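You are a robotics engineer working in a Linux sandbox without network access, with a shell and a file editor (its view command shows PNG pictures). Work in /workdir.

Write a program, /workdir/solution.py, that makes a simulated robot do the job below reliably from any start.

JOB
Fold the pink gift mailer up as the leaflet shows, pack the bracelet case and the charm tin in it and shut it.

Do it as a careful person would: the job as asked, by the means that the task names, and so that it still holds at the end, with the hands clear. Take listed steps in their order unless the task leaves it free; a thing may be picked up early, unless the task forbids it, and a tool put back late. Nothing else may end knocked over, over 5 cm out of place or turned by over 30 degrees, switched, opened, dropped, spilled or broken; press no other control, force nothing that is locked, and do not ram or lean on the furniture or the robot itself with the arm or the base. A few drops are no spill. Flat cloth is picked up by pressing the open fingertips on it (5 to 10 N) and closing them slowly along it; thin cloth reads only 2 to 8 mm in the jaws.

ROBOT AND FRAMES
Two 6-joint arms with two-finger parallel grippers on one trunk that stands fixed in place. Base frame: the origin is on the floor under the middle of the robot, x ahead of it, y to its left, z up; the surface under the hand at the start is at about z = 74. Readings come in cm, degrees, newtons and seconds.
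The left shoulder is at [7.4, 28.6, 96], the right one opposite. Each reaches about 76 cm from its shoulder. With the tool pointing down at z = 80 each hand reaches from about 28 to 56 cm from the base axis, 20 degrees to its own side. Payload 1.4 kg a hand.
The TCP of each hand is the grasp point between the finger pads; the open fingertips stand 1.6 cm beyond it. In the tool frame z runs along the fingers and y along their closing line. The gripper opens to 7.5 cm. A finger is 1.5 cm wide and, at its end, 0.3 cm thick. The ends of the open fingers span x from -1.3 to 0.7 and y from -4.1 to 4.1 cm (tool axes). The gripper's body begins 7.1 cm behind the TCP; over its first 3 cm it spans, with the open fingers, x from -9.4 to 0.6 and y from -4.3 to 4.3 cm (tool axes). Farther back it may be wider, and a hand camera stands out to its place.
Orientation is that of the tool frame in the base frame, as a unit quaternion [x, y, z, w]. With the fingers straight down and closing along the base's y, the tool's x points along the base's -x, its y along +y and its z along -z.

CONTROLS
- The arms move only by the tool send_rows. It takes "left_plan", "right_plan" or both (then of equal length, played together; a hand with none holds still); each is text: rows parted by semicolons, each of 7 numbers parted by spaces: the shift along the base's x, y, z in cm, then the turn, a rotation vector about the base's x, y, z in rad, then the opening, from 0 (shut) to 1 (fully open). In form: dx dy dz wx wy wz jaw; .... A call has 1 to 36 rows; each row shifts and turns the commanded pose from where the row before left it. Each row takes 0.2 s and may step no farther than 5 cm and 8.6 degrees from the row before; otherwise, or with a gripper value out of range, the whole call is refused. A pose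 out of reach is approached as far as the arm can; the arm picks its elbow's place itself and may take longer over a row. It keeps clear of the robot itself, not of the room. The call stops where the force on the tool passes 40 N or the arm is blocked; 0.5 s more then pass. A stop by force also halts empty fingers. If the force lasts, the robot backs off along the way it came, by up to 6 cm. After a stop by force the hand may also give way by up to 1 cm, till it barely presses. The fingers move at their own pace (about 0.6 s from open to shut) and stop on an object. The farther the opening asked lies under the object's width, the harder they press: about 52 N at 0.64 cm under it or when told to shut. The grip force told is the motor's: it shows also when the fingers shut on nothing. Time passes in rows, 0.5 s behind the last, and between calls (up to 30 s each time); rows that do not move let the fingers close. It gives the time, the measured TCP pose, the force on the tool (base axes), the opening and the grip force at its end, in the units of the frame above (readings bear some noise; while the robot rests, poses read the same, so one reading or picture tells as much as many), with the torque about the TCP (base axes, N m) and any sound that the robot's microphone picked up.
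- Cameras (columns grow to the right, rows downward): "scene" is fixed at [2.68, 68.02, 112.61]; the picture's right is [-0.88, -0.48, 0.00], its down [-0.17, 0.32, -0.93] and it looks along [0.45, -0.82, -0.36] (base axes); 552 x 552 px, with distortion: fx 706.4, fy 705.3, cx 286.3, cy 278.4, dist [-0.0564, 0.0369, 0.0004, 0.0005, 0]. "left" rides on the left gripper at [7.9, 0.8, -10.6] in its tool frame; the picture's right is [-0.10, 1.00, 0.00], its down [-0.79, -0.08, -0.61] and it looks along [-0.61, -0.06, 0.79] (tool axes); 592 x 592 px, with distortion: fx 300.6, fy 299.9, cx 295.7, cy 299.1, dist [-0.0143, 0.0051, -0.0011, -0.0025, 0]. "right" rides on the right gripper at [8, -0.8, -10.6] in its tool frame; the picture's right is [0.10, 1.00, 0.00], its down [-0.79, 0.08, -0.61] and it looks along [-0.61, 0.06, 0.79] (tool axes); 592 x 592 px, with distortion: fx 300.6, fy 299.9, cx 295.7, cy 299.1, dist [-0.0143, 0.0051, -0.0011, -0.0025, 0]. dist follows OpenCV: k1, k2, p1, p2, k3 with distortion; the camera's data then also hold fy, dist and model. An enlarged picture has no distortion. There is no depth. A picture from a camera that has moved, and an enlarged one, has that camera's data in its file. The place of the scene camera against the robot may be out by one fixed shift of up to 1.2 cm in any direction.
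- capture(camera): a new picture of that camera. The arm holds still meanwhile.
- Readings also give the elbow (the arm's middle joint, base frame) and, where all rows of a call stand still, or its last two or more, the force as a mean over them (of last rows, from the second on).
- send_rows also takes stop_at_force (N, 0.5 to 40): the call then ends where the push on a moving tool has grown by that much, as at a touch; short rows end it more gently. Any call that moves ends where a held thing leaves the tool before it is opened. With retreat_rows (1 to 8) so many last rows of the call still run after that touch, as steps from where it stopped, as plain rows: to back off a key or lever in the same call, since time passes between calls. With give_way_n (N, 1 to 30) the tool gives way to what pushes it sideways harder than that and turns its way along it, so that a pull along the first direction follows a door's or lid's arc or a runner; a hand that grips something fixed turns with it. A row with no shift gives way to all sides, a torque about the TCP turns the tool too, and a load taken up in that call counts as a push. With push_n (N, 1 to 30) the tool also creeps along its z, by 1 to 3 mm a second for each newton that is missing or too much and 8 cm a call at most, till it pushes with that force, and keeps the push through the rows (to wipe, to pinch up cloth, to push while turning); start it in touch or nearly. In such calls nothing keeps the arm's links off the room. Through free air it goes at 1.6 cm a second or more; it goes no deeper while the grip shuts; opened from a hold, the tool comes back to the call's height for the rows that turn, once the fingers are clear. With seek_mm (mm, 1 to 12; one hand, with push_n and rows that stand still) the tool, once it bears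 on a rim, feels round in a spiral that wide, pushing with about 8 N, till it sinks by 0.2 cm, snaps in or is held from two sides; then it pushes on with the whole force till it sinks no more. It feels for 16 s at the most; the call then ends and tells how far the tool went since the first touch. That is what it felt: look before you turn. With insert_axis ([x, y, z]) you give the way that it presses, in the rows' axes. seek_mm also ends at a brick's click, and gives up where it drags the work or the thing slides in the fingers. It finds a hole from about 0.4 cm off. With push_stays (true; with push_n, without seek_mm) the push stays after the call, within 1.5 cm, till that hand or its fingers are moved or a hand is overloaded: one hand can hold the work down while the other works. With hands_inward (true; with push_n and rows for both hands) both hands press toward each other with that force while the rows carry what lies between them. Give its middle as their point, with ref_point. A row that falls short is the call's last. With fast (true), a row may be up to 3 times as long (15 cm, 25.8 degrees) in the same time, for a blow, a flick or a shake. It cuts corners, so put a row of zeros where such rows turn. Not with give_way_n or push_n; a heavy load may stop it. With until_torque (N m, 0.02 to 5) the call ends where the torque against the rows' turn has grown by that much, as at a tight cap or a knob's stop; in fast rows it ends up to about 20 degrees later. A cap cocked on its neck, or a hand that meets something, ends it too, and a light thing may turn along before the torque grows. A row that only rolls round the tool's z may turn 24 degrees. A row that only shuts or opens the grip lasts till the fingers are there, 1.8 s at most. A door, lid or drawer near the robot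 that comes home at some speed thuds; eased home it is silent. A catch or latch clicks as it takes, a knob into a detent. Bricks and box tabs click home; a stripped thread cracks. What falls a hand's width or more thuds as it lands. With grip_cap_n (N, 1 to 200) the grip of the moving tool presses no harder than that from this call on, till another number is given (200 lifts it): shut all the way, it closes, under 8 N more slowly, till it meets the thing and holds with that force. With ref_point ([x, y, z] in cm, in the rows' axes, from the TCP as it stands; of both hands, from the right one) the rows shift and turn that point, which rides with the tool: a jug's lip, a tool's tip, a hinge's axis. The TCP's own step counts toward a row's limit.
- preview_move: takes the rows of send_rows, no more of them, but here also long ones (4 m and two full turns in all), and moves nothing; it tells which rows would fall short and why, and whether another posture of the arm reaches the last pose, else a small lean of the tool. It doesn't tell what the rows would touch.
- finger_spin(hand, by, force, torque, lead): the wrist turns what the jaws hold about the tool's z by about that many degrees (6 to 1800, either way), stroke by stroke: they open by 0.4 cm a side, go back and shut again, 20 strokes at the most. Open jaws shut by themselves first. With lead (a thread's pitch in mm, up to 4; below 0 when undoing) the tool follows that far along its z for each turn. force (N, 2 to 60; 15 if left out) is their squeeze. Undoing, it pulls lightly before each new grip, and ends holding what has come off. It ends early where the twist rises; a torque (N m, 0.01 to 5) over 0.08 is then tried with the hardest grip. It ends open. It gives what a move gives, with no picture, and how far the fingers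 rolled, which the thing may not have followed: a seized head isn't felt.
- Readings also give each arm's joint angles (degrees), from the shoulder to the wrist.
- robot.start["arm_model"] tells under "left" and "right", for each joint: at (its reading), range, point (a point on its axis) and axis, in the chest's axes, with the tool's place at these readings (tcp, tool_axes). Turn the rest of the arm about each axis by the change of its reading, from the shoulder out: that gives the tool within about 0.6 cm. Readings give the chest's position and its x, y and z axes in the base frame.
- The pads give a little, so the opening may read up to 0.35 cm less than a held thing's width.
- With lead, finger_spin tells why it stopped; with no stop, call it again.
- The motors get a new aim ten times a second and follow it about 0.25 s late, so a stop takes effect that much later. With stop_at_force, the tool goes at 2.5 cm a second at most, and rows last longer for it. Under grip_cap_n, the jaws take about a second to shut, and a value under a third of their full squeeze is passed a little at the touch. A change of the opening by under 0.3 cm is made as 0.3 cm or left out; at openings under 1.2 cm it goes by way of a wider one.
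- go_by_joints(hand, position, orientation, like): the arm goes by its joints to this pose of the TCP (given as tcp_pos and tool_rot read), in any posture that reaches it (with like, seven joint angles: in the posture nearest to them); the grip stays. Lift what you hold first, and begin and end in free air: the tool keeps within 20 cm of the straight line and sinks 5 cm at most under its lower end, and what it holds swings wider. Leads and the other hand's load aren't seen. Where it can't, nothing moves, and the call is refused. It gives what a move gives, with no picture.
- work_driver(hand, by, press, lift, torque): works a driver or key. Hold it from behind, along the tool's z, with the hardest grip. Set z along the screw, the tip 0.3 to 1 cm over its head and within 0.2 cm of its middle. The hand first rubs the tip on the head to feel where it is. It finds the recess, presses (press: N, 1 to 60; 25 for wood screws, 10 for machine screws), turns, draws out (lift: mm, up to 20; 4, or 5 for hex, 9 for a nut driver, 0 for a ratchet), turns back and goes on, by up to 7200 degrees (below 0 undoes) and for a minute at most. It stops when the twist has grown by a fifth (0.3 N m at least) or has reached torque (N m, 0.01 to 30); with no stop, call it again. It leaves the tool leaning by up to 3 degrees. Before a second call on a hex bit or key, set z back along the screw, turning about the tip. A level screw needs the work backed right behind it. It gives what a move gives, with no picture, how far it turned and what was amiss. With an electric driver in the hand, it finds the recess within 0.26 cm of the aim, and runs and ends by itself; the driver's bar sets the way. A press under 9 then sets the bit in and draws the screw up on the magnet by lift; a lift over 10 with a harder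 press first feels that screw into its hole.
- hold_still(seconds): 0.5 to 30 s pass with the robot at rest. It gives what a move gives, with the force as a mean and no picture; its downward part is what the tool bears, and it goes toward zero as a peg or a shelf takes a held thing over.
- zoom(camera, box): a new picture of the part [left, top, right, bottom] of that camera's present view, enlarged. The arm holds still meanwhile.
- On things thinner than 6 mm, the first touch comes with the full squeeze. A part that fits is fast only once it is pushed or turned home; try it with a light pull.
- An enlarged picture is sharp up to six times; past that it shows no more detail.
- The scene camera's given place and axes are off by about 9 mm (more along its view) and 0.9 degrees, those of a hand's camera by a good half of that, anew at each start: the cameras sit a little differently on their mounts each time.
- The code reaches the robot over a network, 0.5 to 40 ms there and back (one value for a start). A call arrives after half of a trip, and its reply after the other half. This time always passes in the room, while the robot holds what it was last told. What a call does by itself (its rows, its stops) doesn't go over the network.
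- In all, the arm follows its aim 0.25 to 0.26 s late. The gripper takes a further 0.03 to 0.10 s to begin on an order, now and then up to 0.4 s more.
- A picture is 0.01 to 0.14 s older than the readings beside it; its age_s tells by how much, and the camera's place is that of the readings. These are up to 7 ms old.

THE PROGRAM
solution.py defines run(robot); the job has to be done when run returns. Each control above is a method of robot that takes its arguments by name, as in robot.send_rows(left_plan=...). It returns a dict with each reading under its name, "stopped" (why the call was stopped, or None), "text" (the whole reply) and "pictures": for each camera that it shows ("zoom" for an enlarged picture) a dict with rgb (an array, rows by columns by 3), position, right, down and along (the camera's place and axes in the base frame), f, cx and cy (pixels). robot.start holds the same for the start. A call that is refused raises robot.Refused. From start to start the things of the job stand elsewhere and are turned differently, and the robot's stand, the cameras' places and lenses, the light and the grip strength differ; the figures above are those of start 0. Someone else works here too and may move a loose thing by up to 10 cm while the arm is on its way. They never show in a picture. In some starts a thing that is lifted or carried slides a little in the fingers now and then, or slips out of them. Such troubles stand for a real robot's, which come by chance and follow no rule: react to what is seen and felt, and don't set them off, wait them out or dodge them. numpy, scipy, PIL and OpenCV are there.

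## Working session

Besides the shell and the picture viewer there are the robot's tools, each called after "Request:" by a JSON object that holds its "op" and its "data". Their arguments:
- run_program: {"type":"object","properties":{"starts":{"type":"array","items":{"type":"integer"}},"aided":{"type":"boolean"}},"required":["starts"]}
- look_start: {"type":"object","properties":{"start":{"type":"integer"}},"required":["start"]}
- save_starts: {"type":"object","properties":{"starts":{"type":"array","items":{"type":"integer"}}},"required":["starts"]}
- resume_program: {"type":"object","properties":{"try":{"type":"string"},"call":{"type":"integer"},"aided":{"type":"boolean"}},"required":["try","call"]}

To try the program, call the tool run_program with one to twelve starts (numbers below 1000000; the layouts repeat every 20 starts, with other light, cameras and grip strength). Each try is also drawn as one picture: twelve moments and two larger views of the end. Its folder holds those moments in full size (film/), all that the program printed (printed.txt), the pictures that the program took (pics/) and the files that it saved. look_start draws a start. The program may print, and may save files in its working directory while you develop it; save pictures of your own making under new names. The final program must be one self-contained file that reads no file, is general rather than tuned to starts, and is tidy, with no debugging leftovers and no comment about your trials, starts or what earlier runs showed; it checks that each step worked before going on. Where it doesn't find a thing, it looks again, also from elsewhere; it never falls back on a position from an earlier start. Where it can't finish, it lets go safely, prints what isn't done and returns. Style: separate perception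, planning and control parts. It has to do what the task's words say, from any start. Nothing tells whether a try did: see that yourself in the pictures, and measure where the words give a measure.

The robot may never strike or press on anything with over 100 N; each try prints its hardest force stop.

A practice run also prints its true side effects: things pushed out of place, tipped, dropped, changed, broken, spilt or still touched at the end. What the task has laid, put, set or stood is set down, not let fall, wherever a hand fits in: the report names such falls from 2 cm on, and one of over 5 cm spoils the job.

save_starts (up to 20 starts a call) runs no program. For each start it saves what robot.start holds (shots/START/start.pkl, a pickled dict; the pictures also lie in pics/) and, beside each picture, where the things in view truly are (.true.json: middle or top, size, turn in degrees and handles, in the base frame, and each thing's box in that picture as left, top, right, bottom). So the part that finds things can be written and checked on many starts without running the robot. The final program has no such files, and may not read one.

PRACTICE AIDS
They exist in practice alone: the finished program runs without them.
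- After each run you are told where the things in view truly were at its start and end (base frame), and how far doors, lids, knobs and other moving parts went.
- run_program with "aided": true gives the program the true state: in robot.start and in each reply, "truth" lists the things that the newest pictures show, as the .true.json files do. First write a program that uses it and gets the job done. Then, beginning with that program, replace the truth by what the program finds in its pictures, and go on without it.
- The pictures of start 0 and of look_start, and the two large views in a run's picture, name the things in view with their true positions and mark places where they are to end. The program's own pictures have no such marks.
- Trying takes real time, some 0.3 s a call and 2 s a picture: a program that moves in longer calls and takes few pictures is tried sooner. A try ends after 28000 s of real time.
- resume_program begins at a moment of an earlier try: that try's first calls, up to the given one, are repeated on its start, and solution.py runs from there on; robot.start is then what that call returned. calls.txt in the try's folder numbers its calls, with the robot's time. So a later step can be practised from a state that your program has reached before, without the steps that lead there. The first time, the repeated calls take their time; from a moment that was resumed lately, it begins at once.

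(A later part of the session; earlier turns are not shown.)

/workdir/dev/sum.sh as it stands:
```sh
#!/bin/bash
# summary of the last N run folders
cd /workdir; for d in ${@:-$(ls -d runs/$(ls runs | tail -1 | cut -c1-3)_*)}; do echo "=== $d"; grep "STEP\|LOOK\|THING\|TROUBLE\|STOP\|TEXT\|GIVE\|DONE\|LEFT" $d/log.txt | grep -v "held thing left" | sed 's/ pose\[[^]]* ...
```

```bash
cd /workdir; bash dev/sum.sh runs/058_start34 runs/058_start1
```

```text
=== runs/058_start34

#0 find the blank t=0 [40. 0. 0.] |THING #22 bracelet case [41.1 -40.7] err[-0.7 0. ] 1 |THING #22 charm tin [37.9 33.3] err[-0.4 -0.4] 66
#22 lay out the blank t=36 [37.5 3.7 -2.8] |#53 err[-0.7 -0.1 -0.1]
#80 lift the inner wall t=122 [36.7 5.6 -1.2] |#107 err[-0.7 -0.2 -0.4] I=9(-2.0)
#107 fold the far side t=176 [36.7 5.4 -1.4] | STOP 130 stopped in row 1 (left hand): the force on the tool passed its limit at 40 N (the readings [0.7, -0.8, 5.2] [-0.2, -0.2, 1.2] |TROUBLE #130 a move was cut short: stopped in row 1 (left hand): the force on the tool passed its limit at 40 N (the readin checked:151 > fold_side:76 > lift_edge:277 > press_along:245 > move:183 > play:176 |#139 err[-0.7 0. 0.5] fS=10(-0.1) |#165 err[-0.7 -0.1 0.2] fS=80(+1.3)
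#165 fold the near side t=278 [34.6 4.7 2.2] |THING #168 charm tin [37.8 33.4] err[-0.5 -0.3] 66 |THING #184 charm tin [37.9 37.3] err[-0.6 -0.4] 66 |#217 err[-0.6 -0. -0.6] |#249 err[-0.5 0. -0.6] |#280 err[-0.5 0.1 0.2] nS=10(+0.3) |#307 err[-0.6 0.2 -0.2] nS=80(-0.4)
#307 fold the far front ear t=494 [37.5 7.6 0.8] |#328 err[-0.6 0.1 0.7] fS=80(+0.6) fFE=86(+0.4)
#328 fold the near front ear t=540 [37.6 7.6 0.7] |#350 err[-0.6 -0. -0.2] nS=81(-0.1) nFE=88(+0.1)
#350 fold the far back ear t=589 [38. 7.5 -0.2] |#372 err[-0.5 0.1 0.1] fS=81(+0.4) fFE=75(+10.7) fBE=88(-0.7)
#372 fold the near back ear t=635 [38. 7.8 0.1] |#394 err[-0.7 0.4 0.1] fFE=75(+9.3) nS=81(+0.1) nFE=80(+7.3) nBE=92(-0.4)
#394 roll the front wall t=683 [38.2 8.2 1.1] | STOP 409 stopped in row 3 (left hand): the force on the tool passed its limit at 44 N (the readings [1.7, 8.4, 15.4] [-0.8, -2.8, 6.2] |TROUBLE #409 a move was cut short: stopped in row 3 (left hand): the force on the tool passed its limit at 44 N (the readin checked:151 > fold_front:103 > roll_front:373 > move:183 > play:176 |#423 err[-0.4 0.2 -0. ] F=51(+1.3) R=37(+14.3) I=11(+24.1) fBE=87(-0.6) nBE=92(-0.3)
#423 roll the front wall t=730 [38.8 5.8 -1. ] | TEXT 450 heard: click, click |#465 err[-0.7 0.4 0.1] R=92(-5.6) I=87(+5.5) fBE=87(-0.5) nBE=92(-1.4)
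#465 fold the far back ear t=808 [38.8 6.2 -1.9] |#488 err[-0.5 0.4 0. ] R=91(-4.1) I=89(+3.9) fBE=95(-1.1)
#488 fold the far wing t=854 [39. 6.5 -2. ] |THING #492 charm tin [38. 37.7] err[-0.5 0. ] 66 |THING #507 charm tin [38.2 40.5] err[-0.3 -0.1] 65 |#541 err[-0.7 0.3 0.3] R=91(-4.0) I=89(+3.8) |#574 err[-0.6 0.4 0.5] R=91(-4.0) I=89(+3.9) |#605 err[-0.7 0.4 0.6] R=90(-3.8) I=89(+3.9) |#636 err[-0.6 0.5 0.4] R=90(-3.8) I=89(+3.8?) fW=13(-0.0) |#663 err[-0.5 0.4 0.1] R=90(-3.7) I=89(+3.7) fW=95(+0.3)
#663 fold the near wing t=1113 [38.6 12. -0.9] |#696 err[-0.6 0.4 0.2] R=90(-3.7) I=89(+3.8) |#726 err[-0.5 0.6 0.4] R=90(-3.6) I=89(+3.7) nW=14(-1.3) |#753 err[-0.5 0.5 0.2] R=90(-3.6) I=89(+3.6) nW=96(-1.2)
#753 fold the flap t=1273 [40.5 11.1 -0.8] |#783 err[-0.6 0.6 0.4] R=90(-3.5) I=89(+3.5) Fl=14(+2.2) |#808 err[-0.6 0.5 0.1] R=90(-3.4) I=89(+3.4) Fl=65(+1.5)
#808 pack the bracelet case t=1380 [40.4 11.3 -0.9] |THING #811 bracelet case [41.5 -40.1] err[-0.3 0.6] 1 |THING #815 bracelet case [41.4 -40.2] err[-0.4 0.5] -0 |#836 err[-0.6 0.6 -0.2] R=90(-3.5) I=89(+3.3) |THING #839 bracelet case [43.7 11.7] err[-0.3 1.2] 1
#839 pack the charm tin t=1420 [40.4 11.4 -1.2] |THING #843 charm tin [38. 40.8] err[-0.5 0.2] 65 |THING #847 charm tin [38.1 40.9] err[-0.4 0.3] 65 |#865 err[-0.6 0.4 0. ] R=90(-3.5) I=89(+3.4) |THING #868 charm tin [36.9 11.4] err[-0.4 0.3] 85
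#868 shut the lid t=1462 [40.4 11.2 -1. ] |#885 FAILED err[-0.6 0.1 0. ] R=90(-3.3) B=-0(-0.1?) L=-1(+1.2?) Fl=66(+0.2) |#890 err[-0.5 0.7 0.1] R=90(-3.3) B=8(-1.9) L=-1(+1.3?) Fl=66(+0.8) | STOP 893 stopped in row 9 (right hand): the force on the tool passed its limit at 40 N (the reading [-0.2, 0.9, 3.1] [0.0, 0.6, 0.5] |TROUBLE #893 a move was cut short: stopped in row 9 (right hand): the force on the tool passed its limit at 40 N (the readi checked:151 > shut:151 > raise_back:444 > move:183 > play:176
Backing off: a move was cut short: stopped in row 1 (left hand): the force on the tool passed its limit at 40 N (the readings are from after the stop); the commanded pose is now the measured one.
Backing off: a move was cut short: stopped in row 3 (left hand): the force on the tool passed its limit at 44 N (the readings are from after the stop); the commanded pose is now the measured one.
Backing off: a move was cut short: stopped in row 9 (right hand): the force on the tool passed its limit at 40 N (the readings are from after the stop); the commanded pose is now the measured one.
=== runs/058_start1

#0 find the blank t=0 [40. 0. 0.] |THING #21 bracelet case [41. -23.4] err[0.9 1.1] 1 |THING #21 charm tin [55.7 53.9] err[0.3 1.1] 21
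#21 lay out the blank t=37 [43.9 16.3 30. ] |THING #23 bracelet case [40.8 -23.5] err[0.7 1. ] 0 |THING #40 bracelet case [40.6 -34.4] err[0.6 1. ] -0 |#80 err[0.4 0.6 0.5] |#115 err[0.5 0.6 0.2] |#150 err[0.6 0.5 0.7]
#175 lift the inner wall t=237 [40.7 10.3 10. ] | STOP 193 stopped in row 7 (left hand): the force on the tool passed its limit at 40 N (the readings [4.1, 1.6, 8.7] [0.2, 0.9, -0.5] |TROUBLE #193 a move was cut short: stopped in row 7 (left hand): the force on the tool passed its limit at 40 N (the readin checked:151 > lift_inner:68 > lift_edge:269 > squeeze:256 > press_along:245 > move:183 > play:176 |#202 err[0.7 0.6 0.7] I=1(+0.6)
#202 lift the inner wall t=289 [40.6 10.9 9.7] |#228 err[0.6 0.5 -0.2] I=-1(+1.2)
#228 lift the inner wall t=339 [40.6 11. 9.8] |#256 err[0.6 0.5 -0.2] I=8(-0.0)
#256 fold the far side t=396 [40.6 11. 9.8] |#289 err[0.6 0.6 -0.2] |#323 err[0.8 0.4 0.2] |#355 err[0.8 0.5 -0.3] |#384 err[0.8 0.5 -0.1] fS=7(-1.1) |#409 err[0.8 0.6 0.3] fS=81(+1.1)
#409 fold the near side t=610 [39. 9.3 8.3] |THING #413 bracelet case [40.5 -34.6] err[0.5 0.8] -1 |THING #433 bracelet case [40.4 -38.3] err[0.4 0.9] -0 |#468 err[0.9 0.4 0.2] |#502 err[0.9 0.4 -0.1] |#533 err[0.9 0.4 0.5] I=8(+2.7) nS=9(-0.6) |#559 err[1. 0.5 0.2] I=8(+3.0) nS=79(+1.4)
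#559 fold the far front ear t=830 [40.4 6.5 2.2] |#580 err[1. 0.5 0.7] fS=81(+0.6) fFE=86(+0.3)
#580 fold the near front ear t=877 [40.2 6.6 1.7] |#602 err[0.7 0.5 -0.5] nS=80(+0.6) nFE=89(-0.9)
#602 fold the far back ear t=926 [40.5 6.4 0.5] |#624 err[1.1 0.5 0.2] fS=81(+1.5) fBE=90(+0.7)
#624 fold the near back ear t=974 [40.8 6.5 0.2] |#645 err[0.8 0.7 -0.1] nS=80(-0.3) nFE=83(+5.2) nBE=90(-0.3)
#645 roll the front wall t=1021 [41. 6.8 0.9] | STOP 660 stopped in row 3 (left hand): the force on the tool passed its limit at 46 N (the readings [0.9, 8.8, 13.5] [-0.1, -3.0, 5.6] |TROUBLE #660 a move was cut short: stopped in row 3 (left hand): the force on the tool passed its limit at 46 N (the readin checked:151 > fold_front:103 > roll_front:373 > move:183 > play:176 |#674 err[1. 0.6 -0.6] F=51(-0.2) R=28(+31.5) I=11(+9.4) fBE=90(+0.4) nBE=90(+0.1)
#674 roll the front wall t=1069 [41.6 3.3 -0.6] | TEXT 699 heard: click, click |#714 err[0.7 0.6 0.2] R=83(+4.0) I=97(-3.9) fBE=90(+0.1) nBE=90(-0.2)
#714 fold the far wing t=1144 [41.4 3.5 -0.8] |#742 err[0.8 0.7 -0. ] R=83(+4.1) I=97(-3.9) fW=4(-1.3)
#742 fold the far wing t=1195 [41.6 3.6 -1. ] |#771 err[0.9 0.5 -0.3] R=82(+4.2) I=97(-4.0) fW=12(+0.2) |#800 err[0.9 0.7 -0.4] R=82(+4.3) I=97(-4.1) fW=12(-0.0)
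#800 fold the far wing t=1301 [41.6 4. -1.4] |#828 err[0.9 0.6 0.1] R=82(+4.4) I=97(-4.1) fW=13(-1.2)
#828 fold the far wing t=1354 [41.5 4.3 -1.9] |#856 err[0.9 0.7 -0. ] R=82(+4.5) I=97(-4.2) fW=13(-0.5)
#856 fold the far wing t=1407 [41.5 4.6 -2. ] |GIVE UP fold the far wing
Backing off: a move was cut short: stopped in row 7 (left hand): the force on the tool passed its limit at 40 N (the readings are from after the stop); the commanded pose is now the measured one.
Backing off: a move was cut short: stopped in row 3 (left hand): the force on the tool passed its limit at 46 N (the readings are from after the stop); the commanded pose is now the measured one.
```

```bash
cd /workdir; awk '/STEP #868/{f=1} f' runs/058_start34/log.txt | cut -c1-220
```

```text
STEP #868 shut the lid  t=1462 [40.4 11.2 -1. ]
  #869 rise:102  l[-3.5 0.1 8.7] lag[0.2 0.1 -0.2] F[-0. 1. -3.] | 
  #870 come_over:107  l[-0.3 7.6 9.3] lag[-0.3 0.3 0.4] F[-0. -0. 2.] w3.99 g0 | 
  #871 pinch_front:401  l[-0.3 7.7 4.1] lag[-0.3 0.4 0.3] F[-1. -0. 3.] w3.99 g0 | 
  #872 pinch_front:402  l[-0. 7.5 3.9] lag[-0. 0.2 0.1] F[-3. 1. 1.] w0.89 g35 box 41.0 11.1 74.2 y-1 t0 | I=90 nBE=91
  #873 pinch_front:403  l[0. 7.5 3.8] lag[0. 0.2 0. ] F[-7. 3. 6.] w0.89 g35 | 
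  #874 come_over:107  r[-0.4 -31.2 8.5] lag[-0.4 -0.8 -0.4] F[-6. -0. 2.] w2.97 g0 | 
  #875 lift_lid:418  r[-0.2 -29.3 2.2] lag[-0.2 -0.6 -0.3] F[-1. -1. 3.] w2.97 g0 | 
  #876 lift_lid:419  r[-0. -28.5 2.4] lag[-0. 0.2 0. ] F[-1. -0. 4.] w0.23 g33 | Fl=63
  #877 lift_lid:420  r[0.1 -21.8 15.2] lag[0.1 -0.1 -0.6] F[-6. -4. -2.] w0.23 g34 box 41.0 11.1 74.2 y-1 t1 | L=13 Fl=66
  #879 lift_lid:422  r[-0.1 -26. 10.1] lag[-0.1 -0.1 -0.6] F[2. 3. -3.] w0.23 g33 | L=4 Fl=70
  #880 lift_lid:423  r[-0. -26.1 10.1] lag[-0. -0.2 -0.6] F[3. 2. -2.] w3.04 g0 box 41.0 11.1 74.2 y-1 t0 | L=-1 Fl=66
  #881 lift_lid:424  r[0.3 -25.9 15.1] lag[0.3 -0.2 -0.8] F[1. 1. -2.] w3.04 g0 | 
  #882 picture_from:158  r[-0.4 -23.2 2.4] lag[-0.4 -1.2 -0.6] F[2. 0. -1.] | 
  #884 picture_from:158  r[0.2 -22.3 2.6] lag[-0.8 -0.3 -0.4] F[-1. -1. 0.] | 
LOOK #885 right FAILED pose[40.4 11.2 -1. ] err[-0.6  0.1  0. ] R=90(-3.3) B=-0(-0.1?) L=-1(+1.2?) Fl=66(+0.2)
  #886 rise:102  r[1.6 -21.7 8.5] lag[0.6 0.3 -0.4] F[-5. -3. -2.] | B=8
  #887 picture_from:158  r[-0.6 -23. 6.8] lag[-0.6 -1. -0.7] F[6. 2. 1.] | 
  #889 picture_from:158  r[0.2 -22.3 6.9] lag[-0.8 -0.3 -0.6] F[8. 1. 1.] | 
LOOK #890 right ok pose[40.5 11.8 -0.9] err[-0.5  0.7  0.1] R=90(-3.3) B=8(-1.9) L=-1(+1.3?) Fl=66(+0.8)
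  #891 rise:102  r[1.2 -22.4 9.2] lag[0.3 0.2 -0.5] F[-1. -0. -2.] | 
  #892 come_over:107  r[-0.2 -34.5 9.3] lag[-0.2 -0.5 -0.5] F[0. 0. 3.] | 
  STOP 893 stopped in row 9 (right hand): the force on the tool passed its limit at 40 N (the reading [-0.2, 0.9, 3.1] [0.0, 0.6, 0.5]
  #893 raise_back:444  r[-0.4 -32.4 0.3] lag[0. -0. -0.] F[-0. 1. 0.] | 
TROUBLE #893 a move was cut short: stopped in row 9 (right hand): the force on the tool passed its limit at 40 N (the readi checked:151 > shut:151 > raise_back:444 > move:183 > play:176
```

```bash
cd /workdir; ls runs/058_start34 | grep -v "pkl" ; ls runs/058_start34/film; tail -8 runs/058_start34/calls.txt | cut -c1-900
```

```text
calls.txt
film
film.png
log.txt
pics
printed.txt
solution.py
00_0s.png
01_56s.png
02_92s.png
03_152s.png
04_248s.png
05_346s.png
06_534s.png
07_704s.png
08_869s.png
09_1073s.png
10_1260s.png
11_1512s.png
886 1497.4 s send_rows
887 1501.4 s send_rows
888 1501.4 s capture
889 1505.4 s send_rows
890 1505.4 s capture
891 1506.8 s send_rows
892 1509.9 s send_rows
893 1512.1 s send_rows
```

```bash
cd /workdir; awk '/STEP #742/{f=1} /STEP #800/{f=0} f' runs/058_start1/log.txt | grep -v "picture_from\|park\|rise" | cut -c1-200; echo; awk '/LOOK #636/{f=1} /STEP #663/{f=0} f' runs/058_start34/log.txt | grep -v "picture_from\|park\|rise" | cut -c1-200
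```

```text
STEP #742 fold the far wing  t=1195 [41.6  3.6 -1. ]
  #744 come_over:107  r[6. -21.8 9. ] lag[-0.4 0.2 0.1] F[-10. -2. -0.] | 
  #745 lift_edge:262  r-2.0/-1.1 r[6.1 -22. 2.1] lag[-0.4 0. 0.4] F[-0. 1. 2.] | 
  #746 lift_edge:263  r-2.0/-1.6 r[6.4 -21.8 1.3] lag[-0. 0.2 0.2] F[-0. 0. 2.] | 
  #747 lift_edge:263  r-2.0/-1.9 r[6.5 -21.8 1.1] lag[0.1 0.2 0.3] F[-0. -1. 2.] | 
  #748 lift_edge:263  r-2.0/-1.9 r[6.5 -21.8 0.7] lag[0.1 0.2 0.2] F[-1. -0. 2.] | 
  #749 lift_edge:263  r-2.0/-1.7 r[6.4 -21.8 0.4] lag[-0.1 0.2 0.2] F[-1. 1. 2.] | 
  #750 lift_edge:263  r-2.0/-1.7 r[6.4 -21.9 0.1] lag[-0.1 0.1 0.2] F[-5. -1. 4.] | 
  #751 lift_edge:263  r-2.0/-1.6 r[6.3 -21.9 0.1] lag[-0.1 0.1 0.5] F[-5. -1. 8.] | 
  #752 lift_edge:263  r-2.0/-1.6 r[6.3 -21.9 0. ] lag[-0.1 0.1 0.7] F[2. 1. 11.] | 
  #753 lift_edge:263  r-2.0/-1.4 r[6.2 -21.8 -0.2] lag[-0.2 0.2 -1.1] F[-2. 1. 23.] | 
  #754 lift_edge:263  r-2.0/-1.0 r[6. -21.9 -0.3] lag[-0.4 0.1 -0.9] F[3. 2. 26.] | 
  #755 squeeze:256  r[6.2 -21.8 -0.3] lag[-0.2 0.2 -0.9] F[2. 1. 25.] w6.80 g14 | 
  #756 squeeze:256  r[6.2 -21.9 -0.3] lag[-0.2 0.1 -0.9] F[-1. 2. 27.] w6.79 g13 | fW=7
  #757 lift_edge:277  r-3.1/-1.7 r[6. -21.9 -0.3] lag[-0.5 0.1 -0.8] F[4. 2. 26.] w6.76 g12 | fW=10
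  #758 lift_edge:277  r-6.0/-4.5 r[5.9 -21.9 -0.4] lag[-0.5 0.1 -0.8] F[2. 1. 28.] w6.75 g12 | fW=12
  #759 lift_edge:277  r-8.9/-7.2 r[5.9 -21.8 -0.3] lag[-0.6 0.2 -0.8] F[2. 2. 27.] w6.72 g10 | fW=16
  #760 lift_edge:277  r-11.8/-10.0 r[5.9 -21.8 -0.4] lag[-0.6 0.2 -0.8] F[2. 1. 27.] w6.70 g8 | fW=19
  #761 lift_edge:277  r-14.7/-12.9 r[5.9 -21.9 -0.4] lag[-0.6 0.1 -0.9] F[2. 1. 28.] w6.64 g15 | fW=23
  #762 lift_edge:277  r-17.6/-15.7 r[5.8 -21.8 -0.4] lag[-0.7 0.2 -0.9] F[1. 1. 27.] w6.58 g12 | fW=28
  #763 lift_edge:277  r-20.5/-18.2 r[5.7 -21.9 -0.6] lag[-0.8 0.1 -1. ] F[-1. 0. 27.] w6.53 g8 | fW=32
  #764 lift_edge:277  r-23.5/-21.4 r[5.6 -21.9 -0.7] lag[-0.9 0.1 -1.1] F[-3. 1. 26.] w5.19 g0 | fW=12
  #766 lift_edge:280  r-10.0/-10.6 r[6.6 -22. 2.7] lag[0.2 0. -0.6] F[0. 1. -4.] box 40.9 2.9 74.2 y-1 t0 | 
LOOK #771 right ok pose[41.8  3.4 -1.3] err[ 0.9  0.5 -0.3] R=82(+4.2) I=97(-4.0) fW=12(+0.2)
  #773 come_over:107  r[14.1 -23.6 9. ] lag[0.1 -0.1 0.1] F[-12. 0. -0.] w0.81 g0 | 
  #774 come_over:107  l[-0.2 -16.5 8.9] lag[-0.2 0.5 0. ] F[-7. 5. 0.] | 
  #775 hold_down:123  l[-0.2 -16.5 1.1] lag[-0.2 0.5 -0.1] F[-0. -0. 3.] | 
  #776 hold_down:124  l[0. -16.8 0.9] lag[0. 0.2 0.1] F[-2. 2. 2.] | 
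  #777 hold_down:124  l[0.1 -16.7 0.5] lag[0.1 0.3 0. ] F[-4. 3. 2.] | 
  #778 hold_down:124  l[0. -16.8 0.4] lag[0. 0.2 0.2] F[-4. 4. 6.] | 
  #779 hold_down:124  l[-0. -16.8 0.4] lag[-0. 0.2 0.5] F[-5. 5. 9.] | 
  #780 hold_down:124  l[-0. -17. 0.3] lag[-0. 0. 0.7] F[-6. 8. 12.] box 41.0 2.7 74.2 y-1 t0 | B=-0
  #781 hold_down:124  l[-0.3 -16.3 0.2] lag[-0.3 0.7 -2. ] F[0. -1. 7.] box 40.8 3.0 74.1 y-1 t0 | 
  #782 hold_down:124  l[-0.4 -16.2 0.1] lag[-0.4 0.8 -1.6] F[-0. 1. 13.] | 
  #783 hold_down:124  l[-0.3 -16.1 -0. ] lag[-0.3 0.9 -1.2] F[1. -1. 18.] | 
  #784 hold_down:124  l[-0.4 -16.1 -0.1] lag[-0.4 0.9 -1. ] F[-1. 2. 22.] | 
  #785 come_over:107  r[14.8 -23.5 9. ] lag[0.2 -0. 0.1] F[-12. 1. 0.] | 
  #786 fold_over:298  r[14.3 -23.7 2.1] lag[-0.3 -0.2 0.1] F[-1. 1. 3.] | 
  #787 fold_over:299  r[10.3 -23.5 3.7] lag[-0.6 -0. -0.1] F[7. -2. -2.] | 
  #788 fold_over:301  r[4.5 -23.6 1.5] lag[-0.7 -0.1 -0.3] F[2. -0. 1.] | 
  #789 fold_over:302  r[5.5 -23.5 1.7] lag[-0.4 -0.1 -0.3] F[-6. -0. 2.] | 
  #790 fold_over:302  r[4.9 -23.5 1.6] lag[-0.7 -0.1 -0.5] F[7. -1. -3.] | 
  #791 fold_over:302  r[5.3 -23.5 1.8] lag[-0.5 -0.1 -0.4] F[-3. 0. -1.] | 
  #793 fold_over:304  r[12. -23.5 3.9] lag[0.3 0. -0.1] F[-8. 1. 1.] | 
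LOOK #800 right ok pose[41.6  4.  -1.4] err[ 0.9  0.7 -0.4] R=82(+4.3) I=97(-4.1) fW=12(-0.0)

LOOK #636 right ok pose[38.6 11.7 -0.6] err[-0.6  0.5  0.4] R=90(-3.8) I=89(+3.8?) fW=13(-0.0)
  #638 come_over:107  r[13.7 -24.1 8.7] lag[-0.3 -0.6 -0.1] F[-1. -0. 1.] w0.82 g0 | 
  #639 come_over:107  l[-0.1 -16.3 8.8] lag[-0.1 0.7 -0.1] F[-5. 4. 0.] | 
  #640 hold_down:123  l[-0.1 -16.5 1.3] lag[-0.1 0.5 0.1] F[-2. 0. 2.] | 
  #641 hold_down:124  l[0.1 -16.7 1. ] lag[0.1 0.3 0.2] F[-0. 1. 3.] | 
  #642 hold_down:124  l[0.1 -16.7 0.7] lag[0.1 0.3 0.2] F[-1. 0. 3.] | 
  #643 hold_down:124  l[0.1 -16.7 0.5] lag[0.1 0.3 0.3] F[-1. 1. 7.] | 
  #644 hold_down:124  l[0.1 -16.8 0.5] lag[0.1 0.2 0.6] F[-3. 5. 12.] | 
  #645 hold_down:124  l[-0.1 -16. 0.4] lag[-0.1 1. -1.7] F[4. -5. 5.] box 39.1 11.5 74.2 y-1 t0 | 
  #646 hold_down:124  l[-0.1 -15.9 0.3] lag[-0.1 1.1 -1.3] F[-2. -1. 12.] | 
  #647 hold_down:124  l[-0.2 -15.9 0.2] lag[-0.2 1.1 -0.9] F[-3. 2. 20.] | 
  #648 come_over:107  r[14.7 -23.9 8.7] lag[0.1 -0.4 -0.2] F[-9. -1. -1.] | 
  #649 fold_over:298  r[14.1 -24.1 2. ] lag[-0.5 -0.6 -0. ] F[-4. -1. 3.] | 
  #650 fold_over:299  r[11.8 -23.9 3.4] lag[0.9 -0.4 -0.4] F[11. -1. -3.] | fW=47
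  #651 fold_over:301  r[5.8 -23.9 1.7] lag[0.5 -0.4 -0.1] F[2. -1. 5.] | fW=154
  #652 fold_over:302  r[5.2 -23.7 1.4] lag[0.4 -0.5 -0.5] F[7. -1. -1.] | fW=165
  #653 fold_over:302  r[5.1 -23.5 1.6] lag[0.3 -0.5 -0.6] F[3. -1. -1.] | fW=164
  #654 fold_over:302  r[5.1 -23.5 1.7] lag[0.1 -0.5 -0.7] F[3. -0. -1.] | fW=162
  #656 fold_over:304  r[11.9 -24. 3.7] lag[0.2 -0.5 -0.3] F[-7. -0. 1.] | fW=95
LOOK #663 right ok pose[38.6 12.  -0.9] err[-0.5  0.4  0.1] R=90(-3.7) I=89(+3.7) fW=95(+0.3)
```

```bash
cd /workdir; for s in 34:394:465 1:645:714; do IFS=: read a b c <<< $s; awk "/STEP #$b /{f=1} /STEP #$c /{f=0} f" runs/058_start$a/log.txt | grep -v "picture_from\|park\|rise\|come_over" | cut -c1-170; echo; done
```

```text
STEP #394 roll the front wall  t=683 [38.2  8.2  1.1]
  #398 roll_front:360  r[-9.5 -2.4 1.7] lag[-0.2 -0.6 0.1] F[0. 0. 2.] w3.96 g0 | 
  #399 roll_front:361  r[-8.6 -2.1 1.3] lag[0.1 -0.3 0. ] F[-3. -2. 2.] w0.23 g33 | nS=90
  #400 roll_front:362  r[-8.8 -2.4 1. ] lag[-0.1 -0.6 -0.3] F[-2. -0. 20.] w0.23 g32 | 
  #401 roll_front:364  l[-0.3 21.7 2.4] lag[-0.3 0.2 0.4] F[0. -0. 3.] | 
  #402 roll_front:365  l[-0.3 18.7 1.3] lag[-0.3 0.7 -0.3] F[5. 6. -2.] | R=2 I=12
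  #403 roll_front:366  l[-0.3 9.6 7.4] lag[-0.3 0.6 -0.2] F[5. 5. -2.] w3.00 g0 box 38.9 7.7 74.1 y0 t0 | F=68 R=5 I=15 fS=76 fFE=83 nFE=88
  #404 roll_front:368  l[-0.2 7.3 7.5] lag[-0.2 0.4 -0.5] F[2. 2. -2.] w3.00 g0 | F=87 R=4 I=14 fFE=89 nFE=89
  #405 roll_front:368  l[-0.1 7.1 6.5] lag[-0.1 1.1 -1.1] F[1. 7. 2.] w3.56 g0 | F=91 I=12 fFE=91 nFE=94
  #406 roll_front:368  l[-0.1 6.6 6.4] lag[-0.1 1.3 -0.5] F[1. 15. 12.] w4.22 g0 | R=9 fFE=95 nFE=117
  #407 roll_front:373  l[-0. 6.3 6.2] lag[-0. 1.4 0.2] F[2. 21. 22.] w4.49 g0 box 39.0 7.3 74.1 y-1 t0 | F=92 R=13 fFE=97 nFE=141
  #408 roll_front:373  l[-0.1 5.9 5.9] lag[-0.1 1.2 0.8] F[2. 18. 26.] w4.52 g0 | R=62 I=10 fS=81 fFE=110 nFE=150
  STOP 409 stopped in row 3 (left hand): the force on the tool passed its limit at 44 N (the readings [1.7, 8.4, 15.4] [-0.8, -2.8, 6.2]
  #409 roll_front:373  l[-0. 7.9 4.9] lag[-0. 0. -0.] F[2. 8. 15.] w4.79 g0 box 39.0 7.1 74.1 y-1 t0 | R=70 I=8 fS=84 fFE=108 nFE=132
TROUBLE #409 a move was cut short: stopped in row 3 (left hand): the force on the tool passed its limit at 44 N (the readin checked:151 > fold_front:103 > roll_front:373 
  #410 back_off:138  l[-0. 8.3 4.7] lag[0. 0.3 -0.2] F[2. 10. 14.] w6.04 g0 box 38.9 6.9 74.1 y-2 t0 | fFE=106 nFE=122
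  #411 back_off:139  l[-0.2 9.7 7.4] lag[-0.2 -0. -1. ] F[1. 1. -3.] w6.07 g0 | F=70 R=40 I=10 fS=81 fFE=86 nFE=88
  #412 back_off:138  r[-8.9 -2.6 1.1] lag[-0.1 -0.1 -0.1] F[-1. -1. 3.] w1.55 g0 box 38.9 6.5 74.1 y-2 t0 | F=67 nS=82
  #413 back_off:139  r[-8.8 -4.5 4.3] lag[0. -0.1 -0.4] F[4. 4. -3.] w1.52 g0 box 39.1 5.6 74.1 y-1 t0 | F=60 I=11 nS=81 nFE=88
LOOK #423 right ok pose[38.8  5.8 -1. ] err[-0.4  0.2 -0. ] F=51(+1.3) R=37(+14.3) I=11(+24.1) fBE=87(-0.6) nBE=92(-0.3)
STEP #423 roll the front wall  t=730 [38.8  5.8 -1. ]
  #427 roll_front:360  r[-9.5 -2.3 1.6] lag[-0.2 -0.5 0. ] F[-0. -0. 3.] w3.96 g0 | 
  #428 roll_front:361  r[-8.6 -2. 1.2] lag[0. -0.2 -0.1] F[-3. -3. 2.] w0.23 g33 box 39.4 5.6 74.2 y-2 t0 | nS=90
  #429 roll_front:362  r[-8.9 -2.3 0.9] lag[-0.2 -0.5 -0.4] F[-1. 0. 21.] w0.23 g33 | 
  #430 roll_front:370  l[-0.4 16.3 2.6] lag[-0.4 0.3 0.2] F[0. 0. 2.] | 
  #431 roll_front:371  l[-0.2 8.3 2.4] lag[-0.2 0.1 -0.2] F[1. 2. -1.] | F=90 R=48 I=19 fFE=98 nFE=90
  STOP 432 stopped in row 3 (left hand): the held thing left the tool; the commanded pose is now the  [2.3, 1.2, 2.0] [-1.2, -1.7, 7.1]
  #433 roll_front:373  l[-0. 4.7 6.2] lag[-0. -0.2 0.2] F[2. 1. 8.] w4.49 g2 | I=44 fS=82
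  #434 roll_front:373  l[-0.1 4.5 5.6] lag[-0.1 -0.3 0.6] F[2. 4. 13.] w4.49 g3 | R=43 I=59 nFE=110
  #435 roll_front:373  l[-0. 4.3 3.9] lag[-0. 0.1 -0.1] F[-6. 1. 6.] w4.82 g2 | R=55 I=77 fS=85 fFE=92 nFE=90
  #436 roll_front:373  l[-0. 4.5 2.9] lag[-0. 0.1 -0.1] F[-5. 0. 4.] w4.29 g2 | F=88 R=60 I=84 fFE=89
  #437 roll_front:373  l[-0. 5.3 2.5] lag[-0. -0.2 -0.1] F[-6. -2. 5.] w3.17 g2 | R=61 I=94 fS=87
  #438 roll_front:373  l[-0. 5.9 2.3] lag[-0. -0.2 -0.1] F[-6. -2. 1.] w2.51 g2 | R=63 I=100
  STOP 439 stopped in row 4 (left hand): the held thing left the tool; the commanded pose is now the  [-0.6, -0.1, -0.1] [-1.1, -1.8, 7.9]
  #440 roll_front:374  l[0. 7.2 2.2] lag[0. -0.1 -0.1] F[1. -1. -1.] w1.25 g2 | F=90 R=67 I=108 fS=88
  #441 roll_front:375  l[0. 7.3 2.1] lag[0. -0. 0.3] F[-5. 2. 5.] w0.86 g27 | R=68 I=112
  #442 roll_front:376  r[-9.3 -2.3 0.8] lag[-0.7 -0.5 -0.5] F[2. 3. -3.] w2.97 g0 | 
  #443 roll_front:377  r[-8.6 -1.6 8.6] lag[0. 0.2 -0.4] F[-0. 1. -3.] w2.97 g0 | 
  #444 press_tabs:386  r[-5.7 1.5 10.5] lag[-0.3 -0.4 -0.5] F[-1. 0. 4.] | 
  #445 press_tabs:387  r[-6.2 7.4 7.6] lag[-0.7 -0.5 -0.4] F[-3. -3. 2.] | 
  #446 press_tabs:388  r[-6.1 7.7 6.4] lag[-0.6 -0.2 -0.1] F[-3. -7. 8.] | 
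  #447 press_tabs:390  r[-6.3 7.5 5.8] lag[-0.8 -0.4 -0.4] F[-2. -5. 22.] box 39.4 5.7 74.3 y-2 t1 | R=69 I=111 B=-1
  #448 press_tabs:391  l[0. 7.3 2. ] lag[0. -0. -0.] F[-2. 1. 0.] w1.29 g0 box 39.4 5.7 74.5 y-2 t3 | I=109
  #449 press_tabs:394  l[0.1 7.4 2. ] lag[0.1 0.1 -0. ] F[5. -1. 1.] w0.89 g21 box 39.5 5.8 74.3 y-2 t2 | R=71
  TEXT 450 heard: click, click
  #450 press_tabs:395  l[0.1 7.6 1.6] lag[0.1 0.3 0. ] F[-1. 1. 21.] w0.89 g21 box 39.5 5.8 74.3 y-2 t1 | R=80 I=100
  #451 press_tabs:390  r[-6.5 7.2 5.3] lag[-1. -0.7 -0.9] F[1. -1. 21.] | R=82 I=99 fS=89
  #452 press_tabs:391  l[-0. 7.4 1.7] lag[-0. 0.1 -0.3] F[2. -1. -3.] w1.29 g0 | R=83 I=96
  #453 press_tabs:394  l[0. 7.4 1.8] lag[0. 0.1 -0.2] F[1. -0. -1.] w0.92 g19 box 39.5 5.8 74.2 y-2 t0 | R=85 I=95
  #454 press_tabs:395  l[0. 7.5 1.5] lag[0. 0.2 -0.1] F[1. -0. 17.] w0.92 g20 | R=88 I=92
  #455 press_tabs:390  r[-6.5 6.9 4.6] lag[-1. -1. -1.6] F[1. 3. 24.] | R=91 I=89 B=-0
  #456 press_tabs:391  l[-0.1 7.4 1.7] lag[-0.1 0.1 -0.3] F[2. -0. -3.] w1.32 g0 | R=92 I=88
  #457 press_tabs:396  r[-5.1 -0.2 10.6] lag[0.3 -0.1 -0.4] F[3. 3. -3.] | I=87
  #458 fold_front:105  l[-0.1 7.4 1.7] lag[-0.1 0.1 -0.3] F[0. -0. -1.] w2.51 g0 | 
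  #459 let_go:127  l[-0. 7.4 1.7] lag[-0. 0.1 -0.3] F[-0. -0. -0.] w6.01 g0 | 
LOOK #465 right ok pose[38.8  6.2 -1.9] err[-0.7  0.4  0.1] R=92(-5.6) I=87(+5.5) fBE=87(-0.5) nBE=92(-1.4)

STEP #645 roll the front wall  t=1021 [41.   6.8  0.9]
  #649 roll_front:360  r[-9.7 -2.1 1.7] lag[-0.4 -0.3 0.1] F[1. 0. 3.] w4.00 g0 | 
  #650 roll_front:361  r[-8.7 -1.7 1.5] lag[-0.1 0.1 0.2] F[-2. -1. 2.] w0.22 g36 box 40.1 6.1 74.2 y0 t0 | nS=90
  #651 roll_front:362  r[-8.9 -2.1 1.1] lag[-0.3 -0.3 -0.2] F[-0. -0. 22.] w0.23 g35 | 
  #652 roll_front:364  l[-0.3 21.5 1.9] lag[-0.3 -0. -0.1] F[-1. -1. 2.] | 
  #653 roll_front:365  l[-0.1 18.5 1.1] lag[-0.1 0.5 -0.5] F[3. 8. -3.] | R=3 I=12
  #654 roll_front:366  l[-0.1 9.3 7.2] lag[-0.1 0.3 -0.4] F[2. 3. 1.] w3.00 g0 | F=72 R=6 I=13 nFE=88
  #655 roll_front:368  l[-0.1 6.9 7.3] lag[-0.1 0. -0.7] F[5. 6. -1.] w3.00 g0 | F=90 fFE=91 nFE=90
  #656 roll_front:368  l[-0.2 6.4 7. ] lag[-0.2 0.4 -0.5] F[2. 9. 8.] w3.60 g1 | R=15 I=18 fFE=95 nFE=110
  #657 roll_front:368  l[-0.2 5.8 6.5] lag[-0.2 0.4 -0.4] F[-0. 9. 7.] w4.30 g0 box 40.2 5.9 74.1 y-1 t0 | R=46 I=19 fFE=98 nFE=114
  #658 roll_front:373  l[-0.3 5.5 6.3] lag[-0.3 0.6 0.3] F[0. 16. 19.] w4.30 g0 | F=92 R=48 I=21 nFE=131
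  #659 roll_front:373  l[-0.4 5.3 6.1] lag[-0.4 0.6 1.1] F[1. 21. 29.] w4.29 g0 | R=50 I=24 fFE=99 nFE=133
  STOP 660 stopped in row 3 (left hand): the force on the tool passed its limit at 46 N (the readings [0.9, 8.8, 13.5] [-0.1, -3.0, 5.6]
  #660 roll_front:373  l[-0.3 7.4 5.1] lag[0. 0. 0.] F[1. 9. 14.] w4.58 g0 box 40.2 5.7 74.1 y-1 t0 | R=53 I=22 fS=82 nFE=123
TROUBLE #660 a move was cut short: stopped in row 3 (left hand): the force on the tool passed its limit at 46 N (the readin checked:151 > fold_front:103 > roll_front:373 
  #661 back_off:138  l[-0.4 7.5 4.9] lag[-0.1 0. -0.2] F[0. 8. 11.] w5.88 g0 | R=55 nFE=117
  #662 back_off:139  l[-0.4 9.2 7.8] lag[-0.2 -0.2 -0.8] F[1. 0. -2.] w5.88 g0 | F=77 R=32 I=12 fS=81 fFE=87 nFE=89
  #663 back_off:138  r[-8.9 -1.9 1.4] lag[-0.1 -0.1 -0. ] F[0. -0. 2.] w1.53 g0 box 40.3 3.8 74.1 y-1 t0 | F=64 nS=81
  #664 back_off:139  r[-8.7 -3.8 4.5] lag[0.1 0. -0.3] F[3. 4. -2.] w1.53 g0 box 40.5 2.8 74.1 y0 t0 | F=59 R=29 nS=80
LOOK #674 right ok pose[41.6  3.3 -0.6] err[ 1.   0.6 -0.6] F=51(-0.2) R=28(+31.5) I=11(+9.4) fBE=90(+0.4) nBE=90(+0.1)
STEP #674 roll the front wall  t=1069 [41.6  3.3 -0.6]
  #678 roll_front:360  r[-9.5 -2.1 1.6] lag[-0.2 -0.3 0. ] F[1. 0. 2.] w4.00 g0 | 
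  #679 roll_front:361  r[-8.7 -1.7 1.3] lag[-0. 0.1 -0. ] F[-3. -2. 2.] w0.22 g37 box 40.6 2.7 74.2 y-1 t0 | nS=90
  #680 roll_front:362  r[-8.7 -2. 1. ] lag[-0.1 -0.2 -0.3] F[-2. -1. 22.] w0.22 g37 | 
  #681 roll_front:370  l[-0.2 16.2 2.5] lag[-0.2 0.2 0.1] F[-5. -0. 2.] | F=54
  #682 roll_front:371  l[-0.5 8.4 2.6] lag[-0.5 0.2 -0. ] F[-3. 3. 1.] | F=90 R=44 I=18 fFE=96 nFE=90
  #683 roll_front:373  l[-0.1 4.4 6.4] lag[-0.1 -0.5 0.4] F[1. -1. 5.] w4.49 g3 | I=40
  #684 roll_front:373  l[-0.2 4.3 5.8] lag[-0.2 -0.4 0.8] F[1. 2. 9.] w4.49 g2 | R=42 I=56 nFE=94
  #685 roll_front:373  l[-0.2 3.9 4.5] lag[-0.2 -0.4 0.6] F[-4. 0. 10.] w4.80 g2 | R=38 I=80 fS=83 fFE=93 nFE=95
  #686 roll_front:373  l[-0.1 3.8 3.6] lag[-0.1 -0.7 0.5] F[-5. 1. 9.] w4.26 g2 | I=91 fFE=92 nFE=90
  #687 roll_front:373  l[-0.1 4.7 3.1] lag[-0.1 -0.7 0.5] F[-6. -2. 6.] w3.20 g8 | F=89 I=103 fS=85 fFE=89
  #688 roll_front:373  l[-0.1 5.4 2.8] lag[-0.1 -0.7 0.4] F[-5. -1. 5.] w2.46 g14 | R=43 I=110 fS=86
  #689 roll_front:374  l[-0. 6.9 2.6] lag[-0. -0.4 0.3] F[-6. 2. 3.] w1.82 g9 | R=49 I=114 fS=87
  #690 roll_front:375  l[-0. 7.3 2.3] lag[-0. -0. 0.5] F[1. -1. 8.] w0.86 g22 | F=90 R=58 I=121 fS=88
  #691 roll_front:376  r[-8.9 -2. 1.1] lag[-0.3 -0.2 -0.2] F[-0. 1. -3.] w3.00 g0 | R=60 I=120
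  #692 roll_front:377  r[-8.4 -1.3 8.8] lag[0.3 0.5 -0.2] F[-0. -1. -3.] w3.00 g0 | 
  #693 press_tabs:386  r[-5.5 1.6 10.7] lag[-0.1 -0.3 -0.3] F[0. 1. 2.] box 40.6 2.7 74.2 y-1 t1 | B=-1
  #694 press_tabs:387  r[-6.1 7.8 7.9] lag[-0.6 -0.1 -0.1] F[-3. -4. 2.] | 
  #695 press_tabs:388  r[-5.9 7.8 6.5] lag[-0.4 -0.1 0. ] F[1. -0. 2.] | 
  #696 press_tabs:390  r[-6.1 7.5 5.5] lag[-0.6 -0.4 -0.7] F[-2. -3. 18.] box 40.6 2.7 74.4 y-1 t2 | R=61 I=119
  #697 press_tabs:391  l[-0. 7.2 2.2] lag[-0. -0.1 0.2] F[-6. 3. 3.] w1.33 g2 | R=67 I=107 B=-2 nS=88
  #698 press_tabs:394  l[-0. 7.3 2.1] lag[-0. -0. 0.1] F[3. -1. 3.] w0.94 g6 | R=70 I=110
  TEXT 699 heard: click, click
  #699 press_tabs:395  l[-0. 7.4 1. ] lag[-0. 0.1 -0.6] F[0. 0. 10.] w0.95 g7 box 40.6 2.8 74.3 y-1 t1 | R=80 I=100 fS=89
  #700 press_tabs:390  r[-6.1 7.3 5. ] lag[-0.6 -0.6 -1.2] F[-4. -3. 21.] | 
  #701 press_tabs:391  l[-0.1 7.4 1.7] lag[-0.1 0.1 -0.3] F[6. -3. -3.] w1.33 g0 box 40.6 2.8 74.4 y-1 t2 | F=90 I=99
  #702 press_tabs:394  l[-0.1 7.3 1.7] lag[-0.1 0. -0.3] F[6. -1. -0.] w0.88 g33 box 40.7 2.9 74.3 y-1 t1 | R=81
  #703 press_tabs:395  l[-0. 7.5 1.4] lag[-0. 0.2 -0.2] F[-4. 2. 18.] w0.88 g33 | B=-1
  #704 press_tabs:390  r[-6.4 7. 4.4] lag[-0.9 -0.9 -1.8] F[1. 2. 22.] | 
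  #705 press_tabs:391  l[-0. 7.3 1.7] lag[-0. 0. -0.3] F[1. 0. -3.] w1.27 g0 box 40.7 2.9 74.2 y-1 t0 | R=83 I=97
  #706 press_tabs:396  r[-5. 0.2 11. ] lag[0.5 0.3 -0. ] F[3. 3. -3.] | 
  #707 fold_front:105  l[-0.2 7.4 1.8] lag[-0.2 0.1 -0.2] F[6. -2. -3.] w2.48 g0 | 
  #708 let_go:127  l[-0.2 7.4 1.8] lag[-0.2 0.1 -0.2] F[4. -2. -2.] w5.98 g0 | 
LOOK #714 right ok pose[41.4  3.5 -0.8] err[0.7 0.6 0.2] R=83(+4.0) I=97(-3.9) fBE=90(+0.1) nBE=90(-0.2)
```

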